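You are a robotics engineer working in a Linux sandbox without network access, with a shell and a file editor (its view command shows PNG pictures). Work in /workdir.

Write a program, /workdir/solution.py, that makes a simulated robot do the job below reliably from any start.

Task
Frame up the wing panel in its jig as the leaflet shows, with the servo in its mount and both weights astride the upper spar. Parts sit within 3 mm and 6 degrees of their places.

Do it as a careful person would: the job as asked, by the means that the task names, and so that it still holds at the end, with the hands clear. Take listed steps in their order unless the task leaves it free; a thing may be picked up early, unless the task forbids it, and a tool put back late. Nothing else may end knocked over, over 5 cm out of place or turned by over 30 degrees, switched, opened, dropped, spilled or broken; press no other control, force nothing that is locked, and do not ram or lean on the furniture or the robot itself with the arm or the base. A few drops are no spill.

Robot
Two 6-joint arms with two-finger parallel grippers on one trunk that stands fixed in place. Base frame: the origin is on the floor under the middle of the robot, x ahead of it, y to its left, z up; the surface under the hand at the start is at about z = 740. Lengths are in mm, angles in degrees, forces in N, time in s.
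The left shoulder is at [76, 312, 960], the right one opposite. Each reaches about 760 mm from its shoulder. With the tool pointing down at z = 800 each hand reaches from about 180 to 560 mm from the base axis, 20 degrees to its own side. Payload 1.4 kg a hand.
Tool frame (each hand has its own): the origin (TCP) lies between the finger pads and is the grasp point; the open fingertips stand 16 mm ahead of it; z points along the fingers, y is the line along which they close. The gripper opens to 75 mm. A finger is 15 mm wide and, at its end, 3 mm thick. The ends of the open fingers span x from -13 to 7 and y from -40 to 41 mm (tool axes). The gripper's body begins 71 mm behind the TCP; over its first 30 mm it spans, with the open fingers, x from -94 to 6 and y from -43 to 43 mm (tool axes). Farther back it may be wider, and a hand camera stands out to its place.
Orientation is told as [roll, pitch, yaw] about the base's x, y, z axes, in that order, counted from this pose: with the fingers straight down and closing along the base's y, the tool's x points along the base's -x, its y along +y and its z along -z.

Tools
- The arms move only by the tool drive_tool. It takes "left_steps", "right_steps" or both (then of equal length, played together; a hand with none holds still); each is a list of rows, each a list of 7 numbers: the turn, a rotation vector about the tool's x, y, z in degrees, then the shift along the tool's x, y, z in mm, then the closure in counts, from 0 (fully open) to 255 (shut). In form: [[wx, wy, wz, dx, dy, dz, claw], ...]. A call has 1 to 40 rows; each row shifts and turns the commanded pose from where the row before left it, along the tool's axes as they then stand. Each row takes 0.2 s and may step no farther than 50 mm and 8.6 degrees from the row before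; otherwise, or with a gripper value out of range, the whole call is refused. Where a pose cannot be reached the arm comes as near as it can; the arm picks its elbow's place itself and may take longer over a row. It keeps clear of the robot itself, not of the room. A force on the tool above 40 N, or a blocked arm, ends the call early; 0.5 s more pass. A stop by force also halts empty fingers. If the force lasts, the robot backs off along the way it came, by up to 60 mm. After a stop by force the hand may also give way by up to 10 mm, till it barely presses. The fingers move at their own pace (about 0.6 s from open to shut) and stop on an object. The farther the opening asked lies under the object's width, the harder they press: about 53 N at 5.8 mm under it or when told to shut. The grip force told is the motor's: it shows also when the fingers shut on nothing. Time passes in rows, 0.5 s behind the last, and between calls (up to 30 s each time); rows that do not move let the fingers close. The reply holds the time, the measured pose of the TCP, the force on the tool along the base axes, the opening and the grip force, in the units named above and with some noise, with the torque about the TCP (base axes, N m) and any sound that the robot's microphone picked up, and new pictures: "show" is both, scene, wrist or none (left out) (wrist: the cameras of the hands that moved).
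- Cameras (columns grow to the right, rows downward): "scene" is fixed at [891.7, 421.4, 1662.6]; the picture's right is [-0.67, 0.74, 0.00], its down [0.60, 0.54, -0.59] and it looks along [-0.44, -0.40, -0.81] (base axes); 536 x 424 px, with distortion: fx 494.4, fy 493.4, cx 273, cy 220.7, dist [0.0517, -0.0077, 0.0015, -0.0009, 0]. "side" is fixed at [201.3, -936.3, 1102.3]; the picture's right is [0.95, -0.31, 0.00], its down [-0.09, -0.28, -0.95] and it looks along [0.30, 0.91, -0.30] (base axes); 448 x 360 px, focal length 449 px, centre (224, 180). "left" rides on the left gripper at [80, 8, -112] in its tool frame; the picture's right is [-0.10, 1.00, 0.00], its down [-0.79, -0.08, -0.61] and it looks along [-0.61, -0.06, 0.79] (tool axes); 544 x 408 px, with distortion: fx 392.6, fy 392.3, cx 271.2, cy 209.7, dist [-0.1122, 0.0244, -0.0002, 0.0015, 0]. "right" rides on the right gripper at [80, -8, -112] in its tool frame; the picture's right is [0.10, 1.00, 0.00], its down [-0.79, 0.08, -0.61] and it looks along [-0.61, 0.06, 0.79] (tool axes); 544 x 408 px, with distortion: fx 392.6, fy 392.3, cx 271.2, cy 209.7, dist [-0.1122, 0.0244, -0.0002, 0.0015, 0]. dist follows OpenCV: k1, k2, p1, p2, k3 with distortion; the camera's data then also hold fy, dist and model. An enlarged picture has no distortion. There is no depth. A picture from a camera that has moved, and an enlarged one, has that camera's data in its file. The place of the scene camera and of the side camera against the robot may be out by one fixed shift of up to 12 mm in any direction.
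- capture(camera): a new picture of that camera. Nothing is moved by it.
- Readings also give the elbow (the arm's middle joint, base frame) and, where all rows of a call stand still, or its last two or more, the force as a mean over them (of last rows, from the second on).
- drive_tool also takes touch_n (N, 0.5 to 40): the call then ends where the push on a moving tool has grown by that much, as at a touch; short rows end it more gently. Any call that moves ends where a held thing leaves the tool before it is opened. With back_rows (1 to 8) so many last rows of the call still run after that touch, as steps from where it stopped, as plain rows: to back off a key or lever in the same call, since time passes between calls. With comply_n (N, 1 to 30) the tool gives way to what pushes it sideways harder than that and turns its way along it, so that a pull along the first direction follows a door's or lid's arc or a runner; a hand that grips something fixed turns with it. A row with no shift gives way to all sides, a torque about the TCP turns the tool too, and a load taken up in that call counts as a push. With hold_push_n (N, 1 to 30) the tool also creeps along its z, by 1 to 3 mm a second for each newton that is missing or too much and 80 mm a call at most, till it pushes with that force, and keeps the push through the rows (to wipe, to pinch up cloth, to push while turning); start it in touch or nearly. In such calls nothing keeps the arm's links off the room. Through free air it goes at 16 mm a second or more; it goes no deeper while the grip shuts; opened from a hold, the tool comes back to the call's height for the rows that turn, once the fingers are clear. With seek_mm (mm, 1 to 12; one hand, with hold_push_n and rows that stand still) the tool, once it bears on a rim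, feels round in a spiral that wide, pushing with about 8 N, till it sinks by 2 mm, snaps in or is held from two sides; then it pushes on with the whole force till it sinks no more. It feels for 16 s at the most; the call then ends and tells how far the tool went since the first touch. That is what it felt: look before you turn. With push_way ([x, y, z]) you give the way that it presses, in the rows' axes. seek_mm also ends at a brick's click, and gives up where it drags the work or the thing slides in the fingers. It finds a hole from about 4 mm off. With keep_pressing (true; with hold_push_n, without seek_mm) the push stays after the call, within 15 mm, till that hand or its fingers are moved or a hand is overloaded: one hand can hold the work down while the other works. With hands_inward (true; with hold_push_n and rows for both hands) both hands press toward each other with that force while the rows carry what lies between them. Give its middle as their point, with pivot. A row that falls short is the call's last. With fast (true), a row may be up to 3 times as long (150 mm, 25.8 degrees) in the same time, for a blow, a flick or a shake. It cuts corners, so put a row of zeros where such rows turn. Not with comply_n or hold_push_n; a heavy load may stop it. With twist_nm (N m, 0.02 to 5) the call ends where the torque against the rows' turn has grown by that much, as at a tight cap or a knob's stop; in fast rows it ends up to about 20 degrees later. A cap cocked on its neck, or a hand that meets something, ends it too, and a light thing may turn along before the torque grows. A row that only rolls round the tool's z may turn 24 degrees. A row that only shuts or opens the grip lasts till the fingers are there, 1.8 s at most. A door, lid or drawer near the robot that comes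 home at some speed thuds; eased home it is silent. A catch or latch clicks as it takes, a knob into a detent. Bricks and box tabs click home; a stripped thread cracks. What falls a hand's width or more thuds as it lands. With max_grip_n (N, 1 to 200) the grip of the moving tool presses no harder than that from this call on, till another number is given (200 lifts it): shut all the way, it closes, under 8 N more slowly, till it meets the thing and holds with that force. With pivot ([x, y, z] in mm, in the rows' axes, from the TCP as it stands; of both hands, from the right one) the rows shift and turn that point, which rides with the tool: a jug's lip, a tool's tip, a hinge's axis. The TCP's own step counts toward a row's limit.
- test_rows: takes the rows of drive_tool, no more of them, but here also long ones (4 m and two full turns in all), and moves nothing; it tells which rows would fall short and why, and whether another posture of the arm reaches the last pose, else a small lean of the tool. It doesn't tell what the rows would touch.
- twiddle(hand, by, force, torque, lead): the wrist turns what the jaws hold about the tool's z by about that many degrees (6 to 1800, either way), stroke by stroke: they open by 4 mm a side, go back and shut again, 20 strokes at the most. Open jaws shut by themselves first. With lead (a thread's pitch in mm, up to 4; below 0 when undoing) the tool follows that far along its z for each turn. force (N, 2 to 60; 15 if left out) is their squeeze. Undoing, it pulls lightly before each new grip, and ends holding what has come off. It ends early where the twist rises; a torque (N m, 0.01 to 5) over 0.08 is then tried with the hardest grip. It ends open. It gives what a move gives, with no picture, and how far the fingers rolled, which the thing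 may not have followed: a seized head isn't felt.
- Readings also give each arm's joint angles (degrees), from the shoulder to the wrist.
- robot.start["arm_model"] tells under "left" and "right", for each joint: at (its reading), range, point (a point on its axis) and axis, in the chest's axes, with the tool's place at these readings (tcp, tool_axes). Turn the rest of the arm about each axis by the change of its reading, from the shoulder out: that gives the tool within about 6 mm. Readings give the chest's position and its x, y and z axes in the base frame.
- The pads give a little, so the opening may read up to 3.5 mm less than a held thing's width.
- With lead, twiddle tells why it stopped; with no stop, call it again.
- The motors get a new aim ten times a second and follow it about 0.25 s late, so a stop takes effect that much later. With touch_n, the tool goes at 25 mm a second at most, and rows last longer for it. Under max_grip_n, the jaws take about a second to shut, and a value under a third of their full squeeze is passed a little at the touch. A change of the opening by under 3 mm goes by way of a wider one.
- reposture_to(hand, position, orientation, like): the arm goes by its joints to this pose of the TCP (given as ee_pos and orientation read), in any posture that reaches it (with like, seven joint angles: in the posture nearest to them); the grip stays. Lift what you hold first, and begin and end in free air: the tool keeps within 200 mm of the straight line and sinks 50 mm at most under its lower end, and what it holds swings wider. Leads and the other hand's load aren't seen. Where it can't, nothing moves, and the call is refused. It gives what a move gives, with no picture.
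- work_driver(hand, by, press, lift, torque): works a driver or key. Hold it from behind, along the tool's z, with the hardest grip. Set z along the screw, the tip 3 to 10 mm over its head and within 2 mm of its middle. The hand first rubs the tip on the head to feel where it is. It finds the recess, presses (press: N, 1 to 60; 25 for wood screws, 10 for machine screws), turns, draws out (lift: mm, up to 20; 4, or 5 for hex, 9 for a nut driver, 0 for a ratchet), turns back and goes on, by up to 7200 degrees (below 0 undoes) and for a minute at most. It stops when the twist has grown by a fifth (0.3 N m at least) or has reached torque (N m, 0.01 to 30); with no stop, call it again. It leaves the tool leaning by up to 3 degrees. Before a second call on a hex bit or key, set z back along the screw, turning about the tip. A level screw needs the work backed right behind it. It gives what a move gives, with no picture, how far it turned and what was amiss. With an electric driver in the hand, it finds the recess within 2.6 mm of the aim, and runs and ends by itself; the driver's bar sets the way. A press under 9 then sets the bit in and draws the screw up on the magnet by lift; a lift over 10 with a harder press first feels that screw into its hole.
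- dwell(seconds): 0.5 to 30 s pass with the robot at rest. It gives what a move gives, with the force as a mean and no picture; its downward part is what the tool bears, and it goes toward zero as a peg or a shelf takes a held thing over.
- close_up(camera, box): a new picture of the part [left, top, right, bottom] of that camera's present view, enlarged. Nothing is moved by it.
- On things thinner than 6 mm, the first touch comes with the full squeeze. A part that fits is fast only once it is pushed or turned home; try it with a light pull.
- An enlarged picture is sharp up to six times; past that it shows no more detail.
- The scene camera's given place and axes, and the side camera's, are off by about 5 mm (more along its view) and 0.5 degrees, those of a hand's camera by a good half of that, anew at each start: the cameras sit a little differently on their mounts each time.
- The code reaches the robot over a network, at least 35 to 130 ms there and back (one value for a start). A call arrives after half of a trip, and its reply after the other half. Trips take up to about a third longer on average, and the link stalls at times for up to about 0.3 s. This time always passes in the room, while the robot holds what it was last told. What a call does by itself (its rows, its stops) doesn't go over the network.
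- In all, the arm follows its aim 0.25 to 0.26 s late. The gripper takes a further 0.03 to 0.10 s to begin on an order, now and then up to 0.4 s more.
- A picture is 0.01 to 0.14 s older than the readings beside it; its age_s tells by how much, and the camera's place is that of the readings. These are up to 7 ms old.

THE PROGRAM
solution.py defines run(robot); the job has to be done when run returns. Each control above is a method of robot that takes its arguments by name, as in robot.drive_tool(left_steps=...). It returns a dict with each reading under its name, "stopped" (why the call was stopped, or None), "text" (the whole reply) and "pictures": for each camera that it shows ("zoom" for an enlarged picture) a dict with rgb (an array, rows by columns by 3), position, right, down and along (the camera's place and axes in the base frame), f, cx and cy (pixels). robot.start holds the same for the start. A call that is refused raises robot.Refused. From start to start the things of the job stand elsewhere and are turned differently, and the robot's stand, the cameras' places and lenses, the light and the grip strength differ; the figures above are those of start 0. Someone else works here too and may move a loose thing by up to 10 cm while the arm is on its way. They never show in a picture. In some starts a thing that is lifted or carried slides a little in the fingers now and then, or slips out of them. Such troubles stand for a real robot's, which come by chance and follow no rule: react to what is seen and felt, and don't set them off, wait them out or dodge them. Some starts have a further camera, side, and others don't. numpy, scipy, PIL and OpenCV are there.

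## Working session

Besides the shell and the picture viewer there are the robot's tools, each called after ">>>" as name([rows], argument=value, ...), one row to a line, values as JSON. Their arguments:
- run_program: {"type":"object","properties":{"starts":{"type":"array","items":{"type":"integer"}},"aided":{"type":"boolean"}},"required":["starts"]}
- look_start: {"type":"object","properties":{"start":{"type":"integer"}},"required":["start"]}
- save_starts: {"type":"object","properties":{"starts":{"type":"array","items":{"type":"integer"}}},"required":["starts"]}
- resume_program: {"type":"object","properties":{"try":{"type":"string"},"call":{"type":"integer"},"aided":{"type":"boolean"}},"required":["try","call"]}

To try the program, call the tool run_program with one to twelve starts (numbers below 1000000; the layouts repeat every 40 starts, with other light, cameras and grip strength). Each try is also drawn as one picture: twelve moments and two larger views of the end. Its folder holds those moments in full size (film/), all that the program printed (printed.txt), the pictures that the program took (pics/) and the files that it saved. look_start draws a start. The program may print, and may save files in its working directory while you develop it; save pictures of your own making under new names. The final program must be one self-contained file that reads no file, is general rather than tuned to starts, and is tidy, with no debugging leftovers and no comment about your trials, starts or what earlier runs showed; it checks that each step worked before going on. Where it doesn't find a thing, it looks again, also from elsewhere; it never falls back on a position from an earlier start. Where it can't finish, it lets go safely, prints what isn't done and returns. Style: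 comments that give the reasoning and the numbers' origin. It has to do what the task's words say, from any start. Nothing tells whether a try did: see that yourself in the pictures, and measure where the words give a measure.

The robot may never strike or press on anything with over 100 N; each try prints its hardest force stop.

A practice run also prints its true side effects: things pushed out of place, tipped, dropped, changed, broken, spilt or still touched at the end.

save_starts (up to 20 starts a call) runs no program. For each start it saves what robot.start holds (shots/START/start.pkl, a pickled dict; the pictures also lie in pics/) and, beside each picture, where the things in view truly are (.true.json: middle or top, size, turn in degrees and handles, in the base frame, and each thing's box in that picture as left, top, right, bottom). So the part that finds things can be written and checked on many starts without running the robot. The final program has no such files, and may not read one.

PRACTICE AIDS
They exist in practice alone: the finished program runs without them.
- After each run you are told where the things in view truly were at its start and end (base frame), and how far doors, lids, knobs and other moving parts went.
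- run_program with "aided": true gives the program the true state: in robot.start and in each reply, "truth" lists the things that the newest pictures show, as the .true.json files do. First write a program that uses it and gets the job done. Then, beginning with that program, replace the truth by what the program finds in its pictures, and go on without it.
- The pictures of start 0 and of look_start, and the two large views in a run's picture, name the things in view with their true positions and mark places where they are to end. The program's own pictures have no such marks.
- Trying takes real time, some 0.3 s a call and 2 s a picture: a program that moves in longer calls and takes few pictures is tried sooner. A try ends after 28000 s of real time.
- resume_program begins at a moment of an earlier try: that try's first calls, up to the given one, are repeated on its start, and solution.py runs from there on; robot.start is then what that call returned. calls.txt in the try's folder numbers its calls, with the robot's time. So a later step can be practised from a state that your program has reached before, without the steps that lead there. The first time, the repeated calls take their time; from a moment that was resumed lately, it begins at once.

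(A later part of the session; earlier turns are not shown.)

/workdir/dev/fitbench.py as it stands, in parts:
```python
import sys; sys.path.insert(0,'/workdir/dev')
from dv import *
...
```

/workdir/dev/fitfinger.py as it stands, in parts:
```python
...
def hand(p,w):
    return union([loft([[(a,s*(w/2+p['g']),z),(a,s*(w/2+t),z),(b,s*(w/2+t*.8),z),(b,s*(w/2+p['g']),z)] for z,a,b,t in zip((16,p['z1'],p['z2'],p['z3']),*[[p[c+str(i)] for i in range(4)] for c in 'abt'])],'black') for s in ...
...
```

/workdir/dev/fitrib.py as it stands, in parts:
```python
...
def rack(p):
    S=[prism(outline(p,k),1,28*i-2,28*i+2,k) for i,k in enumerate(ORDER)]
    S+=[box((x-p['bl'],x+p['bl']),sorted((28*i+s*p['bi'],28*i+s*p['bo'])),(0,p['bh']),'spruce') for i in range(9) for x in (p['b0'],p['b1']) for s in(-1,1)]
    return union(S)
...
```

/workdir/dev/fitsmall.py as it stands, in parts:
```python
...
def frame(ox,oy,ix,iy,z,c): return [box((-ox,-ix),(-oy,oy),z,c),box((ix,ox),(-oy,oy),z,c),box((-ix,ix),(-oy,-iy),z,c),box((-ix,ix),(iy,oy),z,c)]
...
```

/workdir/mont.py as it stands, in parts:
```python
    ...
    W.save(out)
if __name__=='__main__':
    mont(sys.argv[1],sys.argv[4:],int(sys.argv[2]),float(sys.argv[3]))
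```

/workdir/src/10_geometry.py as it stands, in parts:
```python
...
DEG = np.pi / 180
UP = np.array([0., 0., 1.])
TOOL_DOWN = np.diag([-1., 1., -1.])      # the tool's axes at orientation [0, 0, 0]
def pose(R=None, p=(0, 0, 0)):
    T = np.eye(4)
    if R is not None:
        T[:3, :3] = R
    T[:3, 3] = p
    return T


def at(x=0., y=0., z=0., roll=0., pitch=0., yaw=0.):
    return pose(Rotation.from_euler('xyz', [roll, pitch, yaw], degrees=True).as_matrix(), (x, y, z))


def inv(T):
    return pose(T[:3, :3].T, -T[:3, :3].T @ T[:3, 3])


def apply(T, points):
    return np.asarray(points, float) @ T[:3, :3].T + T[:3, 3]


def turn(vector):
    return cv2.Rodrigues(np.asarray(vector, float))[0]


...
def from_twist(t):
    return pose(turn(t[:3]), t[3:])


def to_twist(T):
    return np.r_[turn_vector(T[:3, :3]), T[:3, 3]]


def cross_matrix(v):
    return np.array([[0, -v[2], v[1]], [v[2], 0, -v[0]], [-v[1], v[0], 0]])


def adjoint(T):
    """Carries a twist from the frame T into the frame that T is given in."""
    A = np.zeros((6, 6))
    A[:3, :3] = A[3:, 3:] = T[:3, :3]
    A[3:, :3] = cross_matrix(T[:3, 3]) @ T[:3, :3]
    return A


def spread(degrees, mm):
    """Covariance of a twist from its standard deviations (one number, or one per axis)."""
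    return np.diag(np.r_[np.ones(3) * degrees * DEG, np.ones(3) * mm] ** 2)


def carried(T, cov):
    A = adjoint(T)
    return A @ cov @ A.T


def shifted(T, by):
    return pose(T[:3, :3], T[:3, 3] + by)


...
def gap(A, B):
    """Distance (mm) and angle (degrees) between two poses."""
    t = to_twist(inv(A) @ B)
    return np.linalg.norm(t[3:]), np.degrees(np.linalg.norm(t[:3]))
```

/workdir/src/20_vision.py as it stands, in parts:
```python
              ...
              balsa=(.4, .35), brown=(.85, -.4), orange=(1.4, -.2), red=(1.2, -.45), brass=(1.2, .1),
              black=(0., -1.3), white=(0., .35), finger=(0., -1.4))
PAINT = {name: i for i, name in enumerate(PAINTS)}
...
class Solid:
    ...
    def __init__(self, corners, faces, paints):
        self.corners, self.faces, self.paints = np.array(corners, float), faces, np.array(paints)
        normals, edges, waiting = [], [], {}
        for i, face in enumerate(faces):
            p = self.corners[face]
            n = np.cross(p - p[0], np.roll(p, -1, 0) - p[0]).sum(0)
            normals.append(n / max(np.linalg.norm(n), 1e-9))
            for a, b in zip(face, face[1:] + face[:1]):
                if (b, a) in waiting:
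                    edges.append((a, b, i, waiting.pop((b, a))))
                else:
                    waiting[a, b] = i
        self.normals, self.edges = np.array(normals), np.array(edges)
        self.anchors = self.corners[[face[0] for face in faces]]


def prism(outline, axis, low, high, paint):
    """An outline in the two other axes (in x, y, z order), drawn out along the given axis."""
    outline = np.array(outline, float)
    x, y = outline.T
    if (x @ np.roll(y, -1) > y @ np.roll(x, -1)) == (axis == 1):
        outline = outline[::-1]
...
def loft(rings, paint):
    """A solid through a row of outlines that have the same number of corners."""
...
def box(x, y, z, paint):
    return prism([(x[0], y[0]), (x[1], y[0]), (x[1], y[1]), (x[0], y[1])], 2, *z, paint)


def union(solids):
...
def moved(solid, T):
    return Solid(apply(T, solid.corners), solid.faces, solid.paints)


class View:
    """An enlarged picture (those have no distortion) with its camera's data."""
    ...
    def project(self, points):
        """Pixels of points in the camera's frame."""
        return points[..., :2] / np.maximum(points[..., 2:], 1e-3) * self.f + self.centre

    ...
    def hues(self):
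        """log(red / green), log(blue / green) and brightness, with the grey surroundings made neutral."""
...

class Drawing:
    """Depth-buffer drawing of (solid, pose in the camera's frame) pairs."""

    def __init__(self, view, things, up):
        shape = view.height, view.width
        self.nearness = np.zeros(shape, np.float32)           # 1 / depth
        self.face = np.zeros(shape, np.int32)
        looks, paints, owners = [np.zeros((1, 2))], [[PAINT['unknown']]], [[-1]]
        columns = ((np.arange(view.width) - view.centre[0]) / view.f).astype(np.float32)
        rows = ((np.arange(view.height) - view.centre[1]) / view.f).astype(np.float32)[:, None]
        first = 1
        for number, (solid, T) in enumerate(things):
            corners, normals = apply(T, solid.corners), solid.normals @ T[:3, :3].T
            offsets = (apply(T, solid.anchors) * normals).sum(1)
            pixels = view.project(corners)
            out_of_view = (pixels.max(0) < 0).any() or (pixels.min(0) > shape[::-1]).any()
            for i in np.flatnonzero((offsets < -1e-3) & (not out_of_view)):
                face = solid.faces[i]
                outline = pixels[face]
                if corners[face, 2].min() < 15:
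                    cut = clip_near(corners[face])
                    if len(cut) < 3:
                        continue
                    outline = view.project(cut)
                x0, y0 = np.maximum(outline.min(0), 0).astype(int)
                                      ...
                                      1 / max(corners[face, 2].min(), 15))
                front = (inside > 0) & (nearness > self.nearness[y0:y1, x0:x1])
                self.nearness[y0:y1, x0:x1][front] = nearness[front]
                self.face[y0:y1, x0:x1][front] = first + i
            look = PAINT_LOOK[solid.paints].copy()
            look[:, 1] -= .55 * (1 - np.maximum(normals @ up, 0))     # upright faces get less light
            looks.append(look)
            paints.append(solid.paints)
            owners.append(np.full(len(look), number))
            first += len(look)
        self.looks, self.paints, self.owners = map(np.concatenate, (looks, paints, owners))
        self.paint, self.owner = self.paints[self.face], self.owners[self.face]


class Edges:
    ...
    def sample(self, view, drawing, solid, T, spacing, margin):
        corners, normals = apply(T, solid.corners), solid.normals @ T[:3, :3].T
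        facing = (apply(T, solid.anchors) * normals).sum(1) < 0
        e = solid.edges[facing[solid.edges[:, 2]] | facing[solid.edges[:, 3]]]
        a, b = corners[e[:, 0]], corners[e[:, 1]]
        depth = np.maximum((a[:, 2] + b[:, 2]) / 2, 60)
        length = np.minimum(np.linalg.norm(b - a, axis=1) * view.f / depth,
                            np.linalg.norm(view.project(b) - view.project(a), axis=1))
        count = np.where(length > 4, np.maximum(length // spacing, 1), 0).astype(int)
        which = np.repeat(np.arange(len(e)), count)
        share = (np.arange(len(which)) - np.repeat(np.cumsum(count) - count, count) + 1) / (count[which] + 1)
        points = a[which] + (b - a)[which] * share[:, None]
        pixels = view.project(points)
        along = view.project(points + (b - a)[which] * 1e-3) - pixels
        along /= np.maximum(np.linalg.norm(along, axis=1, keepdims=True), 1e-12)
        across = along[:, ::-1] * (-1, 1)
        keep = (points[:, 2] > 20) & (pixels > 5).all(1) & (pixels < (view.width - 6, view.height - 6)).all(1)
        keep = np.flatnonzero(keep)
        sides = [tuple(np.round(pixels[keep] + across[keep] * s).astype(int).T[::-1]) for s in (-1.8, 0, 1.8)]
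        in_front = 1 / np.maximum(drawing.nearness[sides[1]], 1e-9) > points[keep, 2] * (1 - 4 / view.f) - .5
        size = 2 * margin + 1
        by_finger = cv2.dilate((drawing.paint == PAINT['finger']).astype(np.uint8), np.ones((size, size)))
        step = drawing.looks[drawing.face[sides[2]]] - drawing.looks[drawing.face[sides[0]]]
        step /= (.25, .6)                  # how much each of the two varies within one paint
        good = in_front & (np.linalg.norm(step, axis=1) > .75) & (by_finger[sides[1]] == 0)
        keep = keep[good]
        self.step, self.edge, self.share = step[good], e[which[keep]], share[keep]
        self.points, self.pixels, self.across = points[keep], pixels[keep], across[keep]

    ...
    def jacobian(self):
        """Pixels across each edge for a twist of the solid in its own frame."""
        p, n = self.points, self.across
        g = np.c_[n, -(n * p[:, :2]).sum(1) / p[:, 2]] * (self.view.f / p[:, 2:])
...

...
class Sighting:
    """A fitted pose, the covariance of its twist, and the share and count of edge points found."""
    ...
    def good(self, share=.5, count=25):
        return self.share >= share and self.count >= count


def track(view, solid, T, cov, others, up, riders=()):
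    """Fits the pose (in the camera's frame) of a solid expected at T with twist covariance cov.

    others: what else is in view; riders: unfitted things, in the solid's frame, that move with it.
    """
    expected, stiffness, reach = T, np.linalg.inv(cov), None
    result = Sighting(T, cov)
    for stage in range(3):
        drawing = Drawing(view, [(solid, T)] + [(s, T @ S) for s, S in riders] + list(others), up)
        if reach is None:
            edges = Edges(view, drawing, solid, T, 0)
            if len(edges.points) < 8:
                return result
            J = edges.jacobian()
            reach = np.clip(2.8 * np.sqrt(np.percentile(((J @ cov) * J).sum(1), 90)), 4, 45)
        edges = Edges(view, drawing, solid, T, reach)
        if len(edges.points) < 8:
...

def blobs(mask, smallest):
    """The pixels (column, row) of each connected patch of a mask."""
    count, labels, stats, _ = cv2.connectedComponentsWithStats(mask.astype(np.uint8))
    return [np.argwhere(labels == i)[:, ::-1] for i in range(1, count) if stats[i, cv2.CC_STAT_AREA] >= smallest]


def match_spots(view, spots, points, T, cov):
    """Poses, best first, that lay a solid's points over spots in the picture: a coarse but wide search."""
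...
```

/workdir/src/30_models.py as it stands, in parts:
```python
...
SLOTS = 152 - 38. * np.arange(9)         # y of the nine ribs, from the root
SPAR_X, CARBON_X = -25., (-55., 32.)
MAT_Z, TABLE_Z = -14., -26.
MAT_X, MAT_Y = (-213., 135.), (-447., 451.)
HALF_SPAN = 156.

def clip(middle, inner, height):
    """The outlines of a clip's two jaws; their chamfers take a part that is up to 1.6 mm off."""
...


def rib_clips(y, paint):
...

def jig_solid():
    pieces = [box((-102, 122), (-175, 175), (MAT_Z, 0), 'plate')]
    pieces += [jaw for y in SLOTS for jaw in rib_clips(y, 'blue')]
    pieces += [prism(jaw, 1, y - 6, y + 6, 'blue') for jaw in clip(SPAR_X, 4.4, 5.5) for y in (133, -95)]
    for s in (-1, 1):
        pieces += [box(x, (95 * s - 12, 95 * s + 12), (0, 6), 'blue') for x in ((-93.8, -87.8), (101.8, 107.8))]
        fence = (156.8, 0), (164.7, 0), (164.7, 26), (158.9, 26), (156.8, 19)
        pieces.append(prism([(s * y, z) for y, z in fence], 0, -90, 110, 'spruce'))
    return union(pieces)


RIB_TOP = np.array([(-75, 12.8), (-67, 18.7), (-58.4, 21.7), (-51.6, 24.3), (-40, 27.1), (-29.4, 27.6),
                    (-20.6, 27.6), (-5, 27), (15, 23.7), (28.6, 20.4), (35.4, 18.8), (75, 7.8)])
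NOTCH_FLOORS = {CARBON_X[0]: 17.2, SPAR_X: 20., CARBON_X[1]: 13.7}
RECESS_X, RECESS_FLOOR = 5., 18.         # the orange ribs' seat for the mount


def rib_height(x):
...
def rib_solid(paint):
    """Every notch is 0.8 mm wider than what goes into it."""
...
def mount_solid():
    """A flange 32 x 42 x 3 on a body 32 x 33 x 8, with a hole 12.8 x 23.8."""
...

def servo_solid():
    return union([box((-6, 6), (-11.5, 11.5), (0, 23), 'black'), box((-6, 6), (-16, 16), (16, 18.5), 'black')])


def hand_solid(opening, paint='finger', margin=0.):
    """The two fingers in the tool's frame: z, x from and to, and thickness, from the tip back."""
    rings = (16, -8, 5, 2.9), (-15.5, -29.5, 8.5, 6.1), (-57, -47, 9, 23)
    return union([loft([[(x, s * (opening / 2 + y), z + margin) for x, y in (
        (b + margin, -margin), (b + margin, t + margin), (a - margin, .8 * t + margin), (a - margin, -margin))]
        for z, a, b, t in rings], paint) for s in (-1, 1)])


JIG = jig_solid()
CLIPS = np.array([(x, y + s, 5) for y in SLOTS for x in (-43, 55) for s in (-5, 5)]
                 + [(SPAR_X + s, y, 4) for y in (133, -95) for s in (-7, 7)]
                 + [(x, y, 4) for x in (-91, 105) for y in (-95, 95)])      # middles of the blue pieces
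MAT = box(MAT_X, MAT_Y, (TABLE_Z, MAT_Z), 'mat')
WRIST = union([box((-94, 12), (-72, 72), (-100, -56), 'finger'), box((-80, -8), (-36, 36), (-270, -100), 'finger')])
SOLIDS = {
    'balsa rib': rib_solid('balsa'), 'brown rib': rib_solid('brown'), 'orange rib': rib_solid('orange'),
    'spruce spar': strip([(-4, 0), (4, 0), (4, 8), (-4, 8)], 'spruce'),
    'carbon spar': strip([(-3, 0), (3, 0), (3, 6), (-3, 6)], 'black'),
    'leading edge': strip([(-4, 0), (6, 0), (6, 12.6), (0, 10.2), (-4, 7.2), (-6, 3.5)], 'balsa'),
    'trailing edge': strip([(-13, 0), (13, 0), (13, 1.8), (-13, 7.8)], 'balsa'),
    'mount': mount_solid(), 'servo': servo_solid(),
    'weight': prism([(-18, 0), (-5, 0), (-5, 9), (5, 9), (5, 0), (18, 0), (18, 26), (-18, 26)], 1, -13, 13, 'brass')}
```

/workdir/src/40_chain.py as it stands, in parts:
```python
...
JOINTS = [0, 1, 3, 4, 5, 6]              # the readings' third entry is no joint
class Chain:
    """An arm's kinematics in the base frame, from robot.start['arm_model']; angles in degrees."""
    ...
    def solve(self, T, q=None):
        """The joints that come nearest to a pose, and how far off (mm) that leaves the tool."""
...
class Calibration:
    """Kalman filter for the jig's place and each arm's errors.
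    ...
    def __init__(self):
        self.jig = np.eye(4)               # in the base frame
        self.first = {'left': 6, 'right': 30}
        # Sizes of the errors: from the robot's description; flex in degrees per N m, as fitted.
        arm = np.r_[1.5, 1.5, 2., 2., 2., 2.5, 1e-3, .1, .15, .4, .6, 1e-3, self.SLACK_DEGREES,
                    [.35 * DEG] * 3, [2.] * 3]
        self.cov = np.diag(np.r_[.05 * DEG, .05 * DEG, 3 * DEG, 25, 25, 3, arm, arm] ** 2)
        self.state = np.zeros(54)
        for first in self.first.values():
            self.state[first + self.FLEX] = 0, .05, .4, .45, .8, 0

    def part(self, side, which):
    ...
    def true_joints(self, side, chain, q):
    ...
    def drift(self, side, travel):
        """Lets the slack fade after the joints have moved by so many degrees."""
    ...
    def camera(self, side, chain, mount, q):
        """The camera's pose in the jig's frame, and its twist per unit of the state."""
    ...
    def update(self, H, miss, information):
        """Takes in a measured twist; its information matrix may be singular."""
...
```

```bash
cd /workdir; cp -r src dev/src_old; python3 - <<'E'
import re
# ---- vision: a backdrop is drawn once and reused
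p='src/20_vision.py'; s=open(p).read()
a=s.index("class Drawing:"); b=s.index("        columns = (")
s=s[:a]+'''class Drawing:
    """Depth-buffer drawing of (solid, pose in the camera's frame) pairs, over a backdrop if one is given."""

    def __init__(self, view, things, up, backdrop=None):
        shape, self.view, self.up = (view.height, view.width), view, up
        if backdrop is None:
            self.nearness, self.face = np.zeros(shape, np.float32), np.zeros(shape, np.int32)     # nearness: 1 / depth
            looks, paints = [np.zeros((1, 2))], [[PAINT['unknown']]]
        else:
            self.nearness, self.face = backdrop.nearness.copy(), backdrop.face.copy()
            looks, paints = [backdrop.looks], [backdrop.paints]
'''+s[b:]
s=s.replace('''        first = 1
        for number, (solid, T) in enumerate(things):''','''        first = len(looks[0])
        for solid, T in things:''')
s=s.replace('''            out_of_view = (pixels.max(0) < 0).any() or (pixels.min(0) > shape[::-1]).any()
            for i in np.flatnonzero((offsets < -1e-3) & (not out_of_view)):''','''            spans = pixels[solid.padded]
            in_view = (spans.max(1) > 0).all(1) & (spans.min(1) < shape[::-1]).all(1)
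            for i in np.flatnonzero((offsets < -1e-3) & in_view):''')
s=s.replace('''            owners.append(np.full(len(look), number))
''','')
s=s.replace('''        self.looks, self.paints, self.owners = map(np.concatenate, (looks, paints, owners))
        self.paint, self.owner = self.paints[self.face], self.owners[self.face]
''','''        self.looks, self.paints = np.concatenate(looks), np.concatenate(paints)
        self.paint = self.paints[self.face]
''')
s=s.replace('''        self.anchors = self.corners[[face[0] for face in faces]]
''','''        self.anchors = self.corners[[face[0] for face in faces]]
        longest = max(map(len, faces))
        self.padded = np.array([face + face[:1] * (longest - len(face)) for face in faces])

    def edge_points(self, spacing):
        return np.vstack([np.linspace(a, b, int(np.linalg.norm(b - a) / spacing) + 2)
                          for a, b in self.corners[self.edges[:, :2]]])
''')
s=s.replace('''def track(view, solid, T, cov, others, up, riders=()):
    """Fits the pose (in the camera's frame) of a solid expected at T with twist covariance cov.

    others: what else is in view; riders: unfitted things, in the solid's frame, that move with it.
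    """
    expected, stiffness, reach = T, np.linalg.inv(cov), None''','''def track(backdrop, solid, T, cov):
    """Fits the pose (in the camera's frame) of a solid expected at T with twist covariance cov.

    The backdrop is the drawing of all else that is in view.
    """
    view, expected, stiffness, reach = backdrop.view, T, np.linalg.inv(cov), None''')
s=s.replace("drawing = Drawing(view, [(solid, T)] + [(s, T @ S) for s, S in riders] + list(others), up)","drawing = Drawing(view, [(solid, T)], backdrop.up, backdrop)")
s=s.replace('''        return self.share >= share and self.count >= count
''','''        return self.share >= share and self.count >= count

    def merit(self):
        """Edge points found less those missed."""
        return self.count * (2 - 1 / max(self.share, .05))
''')
s=s.replace("\n\n\n\ndef blobs","\n\n\ndef blobs")
s=s.replace("black=(0., -1.3), white=(0., .35), finger=(0., -1.4))","black=(0., -1.3), white=(0., .35), robot=(0., -1.4))").replace("PAINT['finger']","PAINT['robot']").replace("by_finger","by_robot")
open(p,'w').write(s)

p='src/30_models.py'; s=open(p).read()
s=s.replace("MAT_X, MAT_Y = (-213., 135.), (-447., 451.)\n","""TABLE_X, TABLE_Y = (-240., 420.), (-800., 640.)      # a wall follows at the root end
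RACK_X, RACK_SLOTS = 35., 201 + 28. * np.arange(9)     # the rack for ribs, on the mat beyond the root
LANE_X, LANE_Z, LANES = -35., -2., (-222., -259., -296., -333., -370., -414.)      # the rack for strips
""")
s=s.replace("def jig_solid():\n","def jig_solid():\n    \"\"\"The jig and the two racks that are fixed beside it.\"\"\"\n")
s=s.replace("""0, -90, 110, 'spruce'))
    return union(pieces)""","""0, -90, 110, 'spruce'))
        pieces.append(box((LANE_X + 100 * s - 6, LANE_X + 100 * s + 6), (-434, -205), (MAT_Z, LANE_Z), 'spruce'))
    pieces += [moved(jaw, at(RACK_X, 0, MAT_Z)) for y in RACK_SLOTS for jaw in rib_clips(y, 'spruce')]
    return union(pieces)


def mat_solid():
    mat = box((-200, 130), (-440, 450), (TABLE_Z, MAT_Z), 'brown')
    mat.paints[1] = PAINT['mat']
    return mat""")
a=s.index("def servo_solid"); b=s.index("def hand_solid")
s=s[:a]+'''def servo_solid():
    """Body, two tabs, the label, and the hub toward -y with its white horn."""
    hub = [(5.5 * np.cos(a), 5.5 * np.sin(a) - 5.7) for a in np.arange(12) * 30 * DEG]
    return union([box((-6, 6), (-11.5, 11.5), (0, 22.3), 'black'), prism(hub, 2, 22.3, 25.5, 'black'),
                  box((-2.1, 2.1), (-8.3, 7.3), (25.5, 27), 'white'),
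                  box((-6.05, -6), (-9.5, 9.5), (3.8, 10.2), 'spruce')]
                 + [box((-6, 6), y, (15.3, 16.8), 'black') for y in ((-16, -11.5), (11.5, 16))])


def weight_solid():
    outline = (-18, 0), (-5, 0), (-5, 10), (5, 10), (5, 0), (18, 0), (18, 26), (-18, 26)
    return prism(outline, 1, -13, 13, 'brass')


def fingers_solid(opening, paint='robot'):
    """The two fingers in the tool's frame: z, x from and to, and thickness, from the tip back."""
    rings = (16, -8, 5, 2.9), (-15.5, -29.5, 8.5, 6.1), (-57, -47, 9, 23)
    return union([loft([[(x, s * (opening / 2 + y), z) for x, y in ((b, 0), (b, t), (a, .8 * t), (a, 0))]
                        for z, a, b, t in rings], paint) for s in (-1, 1)])


JIG, MAT = jig_solid(), mat_solid()
CLIPS = np.array([(x, y + s, 5) for y in SLOTS for x in (-43, 55) for s in (-5, 5)]
                 + [(SPAR_X + s, y, 4) for y in (133, -95) for s in (-7, 7)]
                 + [(x, y, 4) for x in (-91, 105) for y in (-95, 95)])      # middles of the blue pieces
LEAFLET = prism([(185, TABLE_Z), (400, TABLE_Z), (400, 250), (300, 250)], 1, -250, 250, 'white')   # with room to spare
CHEST_FRONT, CHEST_TOP = 155., 893.      # the plate that bears the shoulders, in the base frame
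CHEST = box((-100, CHEST_FRONT + 15), (-465, 465), (825, CHEST_TOP + 5), 'robot')
WRIST = union([box((-94, 12), (-72, 72), (-100, -56), 'robot'), box((-80, -8), (-36, 36), (-270, -100), 'robot')])
FINGERTIP = at(-1.5, 0, 16)              # the middle of the fingers' ends in the tool's frame
FINGER_POINTS = fingers_solid(1e-3).edge_points(1.5)
BODY_POINTS = union([WRIST, box((68, 110), (-30, 30), (-145, -102), 'robot')]).edge_points(25)     # with the camera


def hand_points(opening):
    return np.vstack([FINGER_POINTS + np.sign(FINGER_POINTS) * (0, opening / 2, 0), BODY_POINTS])

'''
open(p,'w').write(s)
E
cat > src/35_kinds.py <<'E'

# ======================================================================================
# The kinds of parts: how each may be gripped, and how it may lie.
# ======================================================================================

class Grasp:
    """The tool's pose in a part's frame, the width between the pads, and how second-rate it is."""

    def __init__(self, tool, width, cost):
        self.tool, self.width, self.cost = tool, width, cost


def pinches(point, across, width, cost, leans=range(-45, 46, 15), beyond=0.):
    """Grasps that close across a point (across: 0 along y, 90 along x), with the fingertips so far beyond it."""
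    return [Grasp(at(*point, yaw=across + flip) @ at(pitch=lean) @ pose(TOOL_DOWN) @ at(z=beyond) @ inv(FINGERTIP),
                  width, cost + (min(abs(lean), 45) / 30) ** 2 * .6) for flip in (0, 180) for lean in leans]


class Kind:
    """hue: the name of its colour test.  reversible: it fits either way round.  kg: what the arm has to bear."""

    def __init__(self, name, solid, hue, grasps, reversible=False, kg=0.):
        self.name, self.solid, self.hue, self.reversible, self.kg = name, solid, hue, reversible, kg
        self.grasps = sorted(grasps, key=lambda grasp: grasp.cost)
        low, high = solid.corners.min(0), solid.corners.max(0)
        self.size, self.middle = high - low, (high + low) / 2
        self.corners = box(*zip(low, high), 'unknown').corners
        self.outline = box(*zip(low, high), 'unknown').edge_points(20)


class Rib(Kind):
    LYING = spread([2.5, .2, .5], [1.5, .5, .2])     # its play in a pair of clips
    WEIGHTS = 1., 1., .25                            # how much a miss in x, y and z matters as it goes in
    RESTS = at(), at(roll=90), at(roll=-90)
    SPARE = 16.                                      # by how much the fingers open wider to take it

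    def __init__(self, paint):
        # Held ahead of its middle, the nose is in the camera's view.  Beside a fence the grip must be shallow.
        grasps = [grasp for x, far in ((-30, 0), (-12, .3)) for z in (13, 17, 21, 23)
                  for grasp in pinches((x, 0, z), 0, 4, far + ((z - 13) / 7) ** 2, range(-45, 16, 15))]
        super().__init__(paint + ' rib', rib_solid(paint), 'wood', grasps)


class Strip(Kind):
    LYING = spread([.1, .5, .5], [1.5, 1.5, .3])
    WEIGHTS = 1., .4, .15
    RESTS = at(),
    SPARE = 16.

    def __init__(self, name, outline, paint, reversible=False):
        # The fingers go down between two ribs, and as deep as the place allows.
        width = np.ptp(np.array(outline)[:, 0])
        grasps = [grasp for y in (-95, -57, -19, 19, 57, 95) for z in (-2, 0, 1.5, 3, 4.5)
                  for grasp in pinches((0, y, z), 90, width, (y / 65) ** 2 + .25 * (z + 2))]
        super().__init__(name, prism(outline, 1, -HALF_SPAN, HALF_SPAN, paint), 'dark' if paint == 'black' else 'wood',
                         grasps, reversible)


class Block(Kind):
    LYING = spread(2.5, 2.)
    WEIGHTS = 1., 1., .25
    RESTS = at(), at(pitch=90), at(pitch=-90), at(roll=90), at(roll=-90), at(roll=180)
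    SPARE = 16.


ALL_ROUND = range(-180, 180, 15)
BALSA_RIB, BROWN_RIB, ORANGE_RIB = Rib('balsa'), Rib('brown'), Rib('orange')
SPRUCE_SPAR = Strip('spruce spar', [(-4, 0), (4, 0), (4, 8), (-4, 8)], 'spruce', reversible=True)
CARBON_SPAR = Strip('carbon spar', [(-3, 0), (3, 0), (3, 6), (-3, 6)], 'black', reversible=True)
LEADING_EDGE = Strip('leading edge', [(-4, 0), (6, 0), (6, 12.6), (0, 10.2), (-4, 7.2), (-6, 3.5)], 'balsa')
TRAILING_EDGE = Strip('trailing edge', [(-13, 0), (13, 0), (13, 1.8), (-13, 7.8)], 'balsa')
MOUNT = Block('mount', mount_solid(), 'red', reversible=True, grasps=(
    pinches((0, 0, 7), 90, 32, 0, ALL_ROUND, 4) + pinches((0, 0, 7), 90, 32, .7, ALL_ROUND, 1)
    + pinches((0, 0, 9.5), 0, 42, 1, range(-30, 31, 15), 4)))
# In its mount the servo can only be held above its tabs; the tabs' ends serve to stand it up.
SERVO = Block('servo', servo_solid(), 'dark', grasps=(
    pinches((0, 0, 20), 90, 12, 0, beyond=9) + pinches((0, 0, 20), 90, 12, .5, beyond=3)
    + pinches((0, 0, 20), 90, 12, 1.5, beyond=1.5)
    + pinches((0, 0, 16), 0, 32, 1, ALL_ROUND, 4) + pinches((0, 0, 16), 0, 32, 2, ALL_ROUND, .5)))
WEIGHT = Block('weight', weight_solid(), 'brass', reversible=True, kg=.19, grasps=(
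    pinches((0, 0, 15), 90, 36, 0, ALL_ROUND, 3) + pinches((0, 0, 18), 0, 26, .3, ALL_ROUND, 4)))
E
cat > src/50_arm.py <<'E'
# ======================================================================================
# Moving.  Friction acts joint by joint, so the arms are steered in joint space.
# ======================================================================================

SAFE_Z = 60.                             # 15 mm over the tallest thing in the finished panel


class Trouble(Exception):
    """A step did not go as planned."""


class Arm:
    """One arm.  Poses given to it are true poses of the tool in the jig's frame."""

    LAG = np.array([.2, .5, .4, .4, .42, .35])     # degrees by which friction makes a joint trail its aim
    STIFFNESS = np.array([80., 80., 80., 10., 10., 10.]) * DEG      # N m a degree, from pressing on the bench

    def __init__(self, robot, side, calibration):
        start = robot.start
        self.robot, self.side, self.calibration = robot, side, calibration
        self.chain = Chain(start['arm_model'][side], np.array([0., 0., start['chest position'][2]]).round())
        self.q = np.array(start[side + '_joint angles'])[JOINTS]
        self.aim = self.note(start)        # the commanded pose, from which the next row steps
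        self.aimed, self.sag = self.q.copy(), np.zeros(6)
        self.lens = start['pictures'][side]
        self.mount = inv(self.aim) @ View(self.lens).told
        self.claw, self.load, self.parked = 0, None, False

    def note(self, reply):
        read = at(*reply[self.side + '_ee_pos'], *reply[self.side + '_orientation']) @ pose(TOOL_DOWN)
        q = self.chain.solve(read, np.array(reply[self.side + '_joint angles'])[JOINTS])[0]
        self.calibration.drift(self.side, abs(q - self.q).max())
        self.q, self.opening = q, reply[self.side + '_gripper_width']
        return read

    def tool(self, q=None):
        q = self.calibration.true_joints(self.side, self.chain, self.q if q is None else q)
        return inv(self.calibration.jig) @ self.chain.pose(q)

    def camera_mount(self):
        return self.mount @ from_twist(self.calibration.part(self.side, Calibration.MOUNT))

    def joints_for(self, T, near=None):
        """The readings at which the tool truly has this pose, or None if it is out of reach."""
        q, miss = self.chain.solve(self.calibration.jig @ T, near)
        if miss > .2:
            return None
        reading = q
        for _ in range(2):
            reading = reading + q - self.calibration.true_joints(self.side, self.chain, reading)
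        return reading

    def ease(self, T):
        """Degrees to spare at this pose; below zero if it is out of reach or too near the other, parked arm."""
        place = apply(self.calibration.jig, T[:3, 3])
        too_far = np.linalg.norm(place - self.chain.points[1]) > 740
        q = None if too_far or not (place[1] > -300 if self.side == 'left' else place[1] < 190) else self.joints_for(T)
        return -9. if q is None else self.chain.ease(q)

    def headroom(self, T, floor=SAFE_Z, load=None):
        """By how much the hand and its load pass over the floor, the robot's chest and the leaflet."""
        points = apply(T, np.vstack([hand_points(40)[::9], BODY_POINTS] + ([] if load is None else [load])))
        in_base = apply(self.calibration.jig, points)
        over_chest = np.where(in_base[:, 0] < CHEST_FRONT + 22, in_base[:, 2] - CHEST_TOP - 22, 1e3)
        over_leaflet = np.where(abs(points[:, 1]) < 250, points[:, 2] - TABLE_Z - 2.4 * (points[:, 0] - 185), 1e3)
        return min(points[:, 2].min() - floor, over_chest.min(), over_leaflet.min())

    def raised(self, T):
        """The pose, lifted as far as it needs for travelling with the present load."""
        load = None if self.load is None else apply(self.load.T, self.load.kind.outline)
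        return shifted(T, UP * max(0, -self.headroom(T, load=load)))

    def play(self, aims, claw=None, **options):
        """Drives through joint aims, one row each."""
        self.claw, self.parked, rows = self.claw if claw is None else claw, False, []
        for q in aims:
            T = self.chain.pose(q)
            distance, angle = gap(self.aim, T)
            for left in range(int(max(distance / 48, angle / 8)) + 1, 0, -1):      # a row's limits
                step = to_twist(inv(self.aim) @ T) / left
                self.aim = self.aim @ from_twist(step)
                rows.append([*map(float, step[:3] / DEG), *map(float, step[3:]), int(self.claw)])
        self.aimed = np.array(aims[-1])
        for first in range(0, len(rows), 40):
            reply = self.robot.drive_tool(**{self.side + '_steps': rows[first:first + 40]}, **options)
            read = self.note(reply)
            if reply['stopped'] or first + 40 >= len(rows) and gap(read, self.aim)[0] > 35:
                # The rest was not played: the command now stands about where the tool is.
                self.aim, self.aimed, self.sag = read, self.q.copy(), np.zeros(6)
                raise Trouble(f'the {self.side} arm stopped short: {reply["stopped"]}')

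    def droop(self, q):
        """Degrees by which the load's weight pulls each joint off its aim."""
        if self.load is None or not self.load.kind.kg:
            return np.zeros(6)
        T, J = self.chain.jacobian(q)
        return T[2, :3] @ J[3:] / DEG * 9.81e-3 * self.load.kind.kg / self.STIFFNESS

    def follow(self, path, claw=None, free=True, **options):
        """Plays a path with each joint's aim led by its friction lag; in free air it learns the joints' sag."""
        before, aims, where = self.q, [], self.q.copy()
        lead = np.clip(self.aimed - self.q - self.sag - self.droop(self.q), -self.LAG, self.LAG)
        sense = np.zeros(6)
        for q in path:
            moves = abs(q - where) > .03
            sense, where = np.where(moves, np.sign(q - where), sense), np.where(moves, q, where)
            aims.append(where + self.sag + self.droop(q) + np.where(sense != 0, sense * self.LAG, lead))
        self.play(aims, claw, **options)
        if free:
            lead = self.aimed - self.q - self.sag - self.droop(self.q)
            expected = np.where(abs(self.q - before) > .08, sense * self.LAG, np.clip(lead, -self.LAG, self.LAG))
            self.sag += .5 * np.clip(lead - expected, -.8, .8)

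    def line(self, start, T, pace):
        """Joints from the start joints along a straight line to a pose; pace: mm a row."""
        A, path = self.tool(start), [start]
        twist, rows = to_twist(inv(A) @ T), int(gap(A, T)[0] / pace) + 1
        for share in np.arange(1, rows + 1) / rows:
            path.append(self.joints_for(A @ from_twist(twist * share), path[-1]))
            if path[-1] is None:
                raise Trouble(f'the {self.side} arm cannot reach {T[:3, 3].round()}')
        return path[1:]

    def crossing(self, start, goal, pace):
        """Joints for the way between two raised postures.

        The tool turns as the joints do, which keeps them in range.  Its point goes in a straight
        line, under an arch where the hand or its load needs one.
        """
        A, B = self.tool(start), self.tool(goal)
        distance, angle = gap(A, B)
        rows = int(np.ceil(max(distance / pace, max(angle, abs(goal - start).max()) / 5) * 1.5 + .5))
        shares = .5 - .5 * np.cos(np.pi * np.arange(1, rows) / rows)
        joints = [start + (goal - start) * share for share in shares]
        poses = [pose(self.tool(q)[:3, :3], A[:3, 3] + (B - A)[:3, 3] * share) for q, share in zip(joints, shares)]
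        lifts = [self.raised(T)[2, 3] - T[2, 3] for T in poses]
        arch = [max(lift - 15 * abs(i - k) for k, lift in enumerate(lifts)) for i in range(len(lifts))]
        on_line = [self.joints_for(shifted(T, UP * lift), q) for T, lift, q in zip(poses, arch, joints)]
        return [q if found is None else found for q, found in zip(joints, on_line)] + [goal]

    def travel(self, T, opening=None):
        """Straight up, across, and straight down to the pose."""
        top = self.joints_for(self.raised(T))
        if top is None:
            raise Trouble(f'the {self.side} arm cannot reach {T[:3, 3].round()}')
        path = self.line(self.q, self.raised(self.tool()), 12)
        path += self.crossing(path[-1], top, 40 if self.load is None else 30)
        path += self.line(top, shifted(T, 4 * UP), 10) if self.raised(T)[2, 3] > T[2, 3] + 4 else []
        self.follow(path + self.line(path[-1], T, 2.1), self.claw_for(opening))

    def slide(self, T, pace=3., opening=None, free=True):
        """A short, straight and slow move."""
        self.follow(self.line(self.q, T, pace), self.claw_for(opening), free)

    @staticmethod
    def claw_for(opening):
        if opening is not None:
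            return int(round(np.interp(opening, (0, 12.3, 28, 51.1, 75), (255, 215, 160, 80, 0))))

    def trim(self, T, points, weights):
        """The joints' step that brings points of the tool to where the pose has them, and the miss it removes.

        Shoulder and elbow move in jerks of half a degree and the first joint has play,
        so small misses are left to the wrist.
        """
        now, J = self.tool(), self.chain.jacobian(self.q)[1]
        miss = ((apply(T, points) - apply(now, points)) * weights).ravel()
        J = np.vstack([np.array(weights)[:, None] * now[:3, :3] @ (J[3:] - cross_matrix(p) @ J[:3]) for p in points])
        step = np.linalg.solve(J.T @ J + .02 * np.eye(6), J.T @ miss)
        J = J * (abs(step) > (.3, .4, .4, 0, 0, 0))
        step = np.linalg.solve(J.T @ J + .02 * np.eye(6), J.T @ miss)
        return step, np.linalg.norm((J @ step).reshape(-1, 3)[:, :2], axis=1).max()

    def settle(self, T, points, weights, tolerance):
        """Trims by the readings; returns the miss that there was at first."""
        misses = []
        while len(misses) < 5:
            step, miss = self.trim(T, points, weights)
            misses.append(miss)
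            if miss < tolerance:
                break
            self.follow([self.q + step / 2, self.q + step])
        return misses[0]

    def grip(self):
        """25 N holds a weight ten times over and spares the balsa."""
        self.play([self.aimed] * 3, 255, max_grip_n=25)

    def release(self, opening):
        """Takes the pressure off while the fingers open, so that the hand does not jump."""
        self.load = None
        self.follow([self.q] * 3, self.claw_for(opening), free=False)

    def park(self):
        """Beside the robot and over the chest, out of the other arm's way."""
        if not self.parked:
            self.travel(inv(self.calibration.jig) @ at(280, 370 if self.side == 'left' else -480, 970) @ pose(TOOL_DOWN))
            self.parked = True

E
```

```text
(no output)
```

```bash
cd /workdir; python3 - <<'E'
p='src/50_arm.py'; s=open(p).read()
a=s.index("    def ease(self, T):"); b=s.index("    def headroom")
s=s[:a]+'''    def ease(self, T):
        """Degrees to spare at this pose; below zero if it is out of reach, or by the wall or the parked arm."""
        place = apply(self.calibration.jig, T[:3, 3])
        barred = (np.linalg.norm(place - self.chain.points[1]) > 740 or apply(T, BODY_POINTS)[:, 1].max() > TABLE_Y[1] - 15
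                  or (place[1] < -300 if self.side == 'left' else place[1] > 190))
        q = None if barred else self.joints_for(T)
        return -9. if q is None else self.chain.ease(q)

'''+s[b:]
s=s.replace("np.vstack([hand_points(40)[::9], BODY_POINTS] + ([] if load is None else [load]))","HAND_OUTLINE if load is None else np.vstack([HAND_OUTLINE, load])")
open(p,'w').write(s)
p='src/30_models.py'; s=open(p).read()
a=s.index("\n\ndef hand_points")
s=s[:a]+"HAND_OUTLINE = np.vstack([fingers_solid(40).corners, BODY_POINTS])\n\n"
open(p,'w').write(s)
E
cat > src/60_cell.py <<'E'

# ======================================================================================
# The work cell: what lies where, and looking at it with the hands' cameras.
# ======================================================================================

class Thing:
    """A part.  Its pose T is in the jig's frame, in the tool's while a hand holds it, and None while it is lost."""

    def __init__(self, kind, T=None):
        self.kind, self.T = kind, T
        self.holder, self.placed, self.last_seen = None, False, None

    def where(self):
        return self.T if self.holder is None else self.holder.tool() @ self.T

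    def middle(self):
        return apply(self.where(), self.kind.middle)

    def lose(self):
        self.last_seen = self.middle()
        if self.holder is not None:
            self.holder.load = None
        self.T, self.holder, self.placed = None, None, False


class Shot:
    """A hand camera's picture, with the camera's pose in the jig's frame and that pose's covariance."""

    def __init__(self, arm, zoom=1., toward=(0., 0.)):
        height, width = arm.lens['rgb'].shape[:2]
        half = np.array([width, height]) / 2 / zoom
        middle = np.clip(np.array(toward) * arm.lens['f'] + (arm.lens['cx'], arm.lens['cy']),
                         half, (width, height) - half)
        frame = np.r_[middle - half, middle + half].round().astype(int).tolist()
        self.arm, self.view = arm, View(arm.robot.close_up(camera=arm.side, box=frame)['pictures']['zoom'])
        arm.q = arm.chain.solve(self.view.told @ inv(arm.mount), arm.q)[0]
        self.refresh()

    def refresh(self):
        calibration = self.arm.calibration
        self.T, self.H = calibration.camera(self.arm.side, self.arm.chain, self.arm.mount, self.arm.q)
        self.cov = self.H @ calibration.cov @ self.H.T

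    def pixels(self, points):
        return self.view.project(apply(inv(self.T), points))

    def ground(self, pixels, z):
        """Where the rays through pixels meet the level z."""
        rays = self.view.rays(pixels) @ self.T[:3, :3].T
        return self.T[:3, 3] + rays * (z - self.T[2, 3]) / np.minimum(rays[..., 2:], -.05)


class Relief:
    """The height of solids round a point, as drawn from far above at two pixels a millimetre."""

    def __init__(self, things, middle):
        far = 1e5
        view = View(dict(rgb=np.zeros((720, 720, 3)), f=2 * far, cx=360, cy=360, position=(*middle[:2], far),
                         right=(1, 0, 0), down=(0, -1, 0), along=(0, 0, -1)))
        nearness = Drawing(view, [(solid, inv(view.told) @ T) for solid, T in things], -UP).nearness
        self.middle = np.array(middle[:2])
        self.grown = {0: np.maximum(far - 1 / np.maximum(nearness, .5 / far), TABLE_Z).astype(np.float32)}

    def under(self, points, margin=0.):
        """The greatest height within the margin round each point."""
        if margin not in self.grown:
            size = int(4 * margin) + 1
            self.grown[margin] = cv2.dilate(self.grown[0], np.ones((size, size)))
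        column, row = np.clip((points[:, :2] - self.middle) * (2, -2) + 360.5, 0, 719).astype(int).T
        return self.grown[margin][row, column]

    def clearance(self, points, margin=0.):
        return (points[:, 2] - self.under(points, margin)).min()


def floored(information, degrees, mm):
    """Information that claims no more than this accuracy."""
    return np.linalg.solve(np.eye(6) + information @ spread(degrees, mm), information)


def likeliest(backdrop, solid, T, covs):
    """Tracks with ever looser covariances; a looser one wins only if it explains clearly more."""
    best = track(backdrop, solid, T, covs[0])
    for cov in covs[1:]:
        other = track(backdrop, solid, T, cov)
        if other.merit() > best.merit() + 8 + .05 * best.count:
            best = other
    return best


class Cell:
    def __init__(self, robot):
        self.calibration = Calibration()
        self.arms = self.left, self.right = [Arm(robot, side, self.calibration) for side in ('left', 'right')]
        self.things = []

    def take_turn(self, arm):
        """The arms work one at a time."""
        (self.left if arm is self.right else self.right).park()
        return arm

    def lying(self, without=None):
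        return [(t.kind.solid, t.T) for t in self.things if t.T is not None and not t.holder and t is not without]

    def relief(self, middle, without=None):
        return Relief([(JIG, np.eye(4)), (MAT, np.eye(4))] + self.lying(without), middle)

    def backdrop(self, shot, without=None, camera=None):
        """All that is known to be about, but for one thing or the jig, as the camera sees it."""
        into = inv(shot.T if camera is None else camera)
        bench = [(MAT, np.eye(4)), (CHEST, inv(self.calibration.jig))] + [(JIG, np.eye(4))] * (without is not JIG)
        things = [(solid, into @ T) for solid, T in bench + self.lying(without)]
        for arm in self.arms:
            tool = inv(shot.T) @ arm.tool()
            things += [(fingers_solid(arm.opening), tool), (WRIST, tool)]
            if arm.load is not None and arm.load is not without:
                things.append((arm.load.kind.solid, tool @ arm.load.T))
        return Drawing(shot.view, things, into[:3, 2])

    def learn_from_jig(self, shot):
        """Corrects the calibration by what the picture shows of the jig; False if it shows too little."""
        seen, view = inv(shot.T), shot.view
        cov = carried(shot.T, shot.cov) + spread(.03, .15)
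        best = Sighting(seen, cov)
        if np.trace(shot.cov[3:, 3:]) < 12 ** 2:
            best = track(self.backdrop(shot, JIG), JIG, seen, 2 * cov)
        if not best.good(.6, 60):          # too far out for the edges: begin with the blue clips
            red, blue, light = view.hues()
            spots = np.array([patch.mean(0) for patch in blobs((blue - red > .55) & (light > 25), 6)])
            if len(spots) >= 6:
                for T in match_spots(view, spots, CLIPS, seen, 1.5 * cov + carried(shot.T, spread(1, 2))):
                    other = track(self.backdrop(shot, JIG, inv(T)), JIG, T, spread(.7, 1.5))
                    best = max(best, other, key=Sighting.merit) if best.count else other
        if not best.good(.6, 60):
            return False
        information = floored(best.information, .03, .1)
        back = adjoint(inv(best.T))
        self.calibration.update(shot.H, to_twist(seen @ inv(best.T)), back.T @ information @ back)
        shot.refresh()
        return True

    def learn_from_fingers(self, arm):
        """Finds the open fingers in the hand's own camera, which tells how that camera sits on the hand."""
        shot, seen = Shot(arm, 2., (0, .08)), inv(arm.camera_mount())
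        backdrop = Drawing(shot.view, [(WRIST, seen)], shot.T[2, :3])
        best = track(backdrop, fingers_solid(arm.opening, 'black'), seen, spread(.5, 2.5))
        if best.good(.6, 80):
            H, back = np.zeros_like(shot.H), adjoint(inv(best.T))
            H[:, self.calibration.first[arm.side] + Calibration.MOUNT] = np.eye(6)
            self.calibration.update(H, to_twist(seen @ inv(best.T)), back.T @ floored(best.information, 1, .2) @ back)
        return best.good(.6, 80)

    def look(self, arm, zoom=1., toward=None):
        """A picture, enlarged toward a point of the jig's frame if one is given."""
        if toward is not None:
            toward = apply(inv(arm.tool() @ arm.camera_mount()), toward)
        shot = Shot(arm, zoom, (0., 0.) if toward is None else toward[:2] / toward[2])
        shot.sees_jig = self.learn_from_jig(shot)
        return shot

    def vantage(self, point, distance, yaws, lean=-10):
        """An arm, and a pose from which its camera has the point above the fingers; earlier yaws are preferred."""
        options = [(abs(pitch - lean) / 20 + rank / 2 + arm.parked, arm, yaw, pitch) for arm in self.arms
                   for rank, yaw in enumerate(yaws) for pitch in range(-40, 41, 10)]
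        for _, arm, yaw, pitch in sorted(options, key=lambda option: option[0]):
            spot = apply(arm.mount, distance * np.array([0, -.26, .965]))
            T = at(*point, yaw=yaw) @ at(pitch=pitch) @ pose(TOOL_DOWN) @ at(*-spot)
            eye, target = apply(self.calibration.jig, [(T @ arm.mount)[:3, 3], point])
            past_chest = np.interp(CHEST_TOP, (target[2], eye[2]), (target[0], eye[0])) > CHEST_FRONT + 25
            if past_chest and arm.headroom(T) > -10 and arm.ease(T) > 4:
                return arm, T
        raise Trouble(f'no hand can look at {np.round(point)}')

    def look_at(self, point, distance, zoom=1., yaws=(0, 30, -30, 60, -60, 90, -90), lean=-10):
        arm, T = self.vantage(point, distance, yaws, lean)
        self.take_turn(arm).travel(T, 0)
        return self.look(arm, zoom, point)

    def sight(self, shot, backdrop, kind, T, covs):
        """Tracks a part expected at T in the jig's frame, allowing for the camera's own uncertainty."""
        seen = inv(shot.T) @ T
        sighting = likeliest(backdrop, kind.solid, seen, [cov + carried(inv(seen), shot.cov) for cov in covs])
        sighting.T = shot.T @ sighting.T
        return sighting

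    def locate(self, shot, thing):
        """Updates a lying part's pose; False if it isn't seen about where it was."""
        kind = thing.kind
        sighting = self.sight(shot, self.backdrop(shot, thing), kind, thing.T, [kind.LYING, kind.ASKEW])
        if sighting.good():
            thing.T = sighting.T
        return sighting.good()

    def watch_load(self, shot):
        """Updates the pose of the part in the fingers, which may have slid between the pads."""
        thing, mount = shot.arm.load, shot.arm.camera_mount()
        about_tips = inv(thing.gripped) @ FINGERTIP
        covs = [carried(about_tips, cov) for cov in (spread([1, .3, 1], [.6, .5, .6]), spread([1, 7, 1], [4, .5, 4]))]
        sighting = likeliest(self.backdrop(shot, thing), thing.kind.solid, inv(mount) @ thing.gripped, covs)
        if sighting.good(.45, 20):
            thing.T = mount @ sighting.T
        return sighting.good(.45, 20)

    def find_jig(self):
        """Both hands look at the jig from a few sides, which gives its place and the errors of their joints."""
        calibration = self.calibration
        self.left.travel(inv(calibration.jig) @ at(280, 370, 970) @ pose(TOOL_DOWN), 36)
        for x, y in (340, -110), (380, -20), (300, -200), (420, -150), (280, 30):
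            self.right.travel(inv(calibration.jig) @ at(x, y, 960) @ pose(TOOL_DOWN), 36)
            if self.look(self.right).sees_jig:
                break
        else:
            raise Trouble('the jig was not found')
        for arm, looks in ((self.right, ((-60, -30, 80, 0), (-30, -50, 80, 70), (-90, -90, 130, -20))),
                           (self.left, ((-100, 150, 120, -15), (-70, 150, 90, -70), (-90, 120, 80, 10)))):
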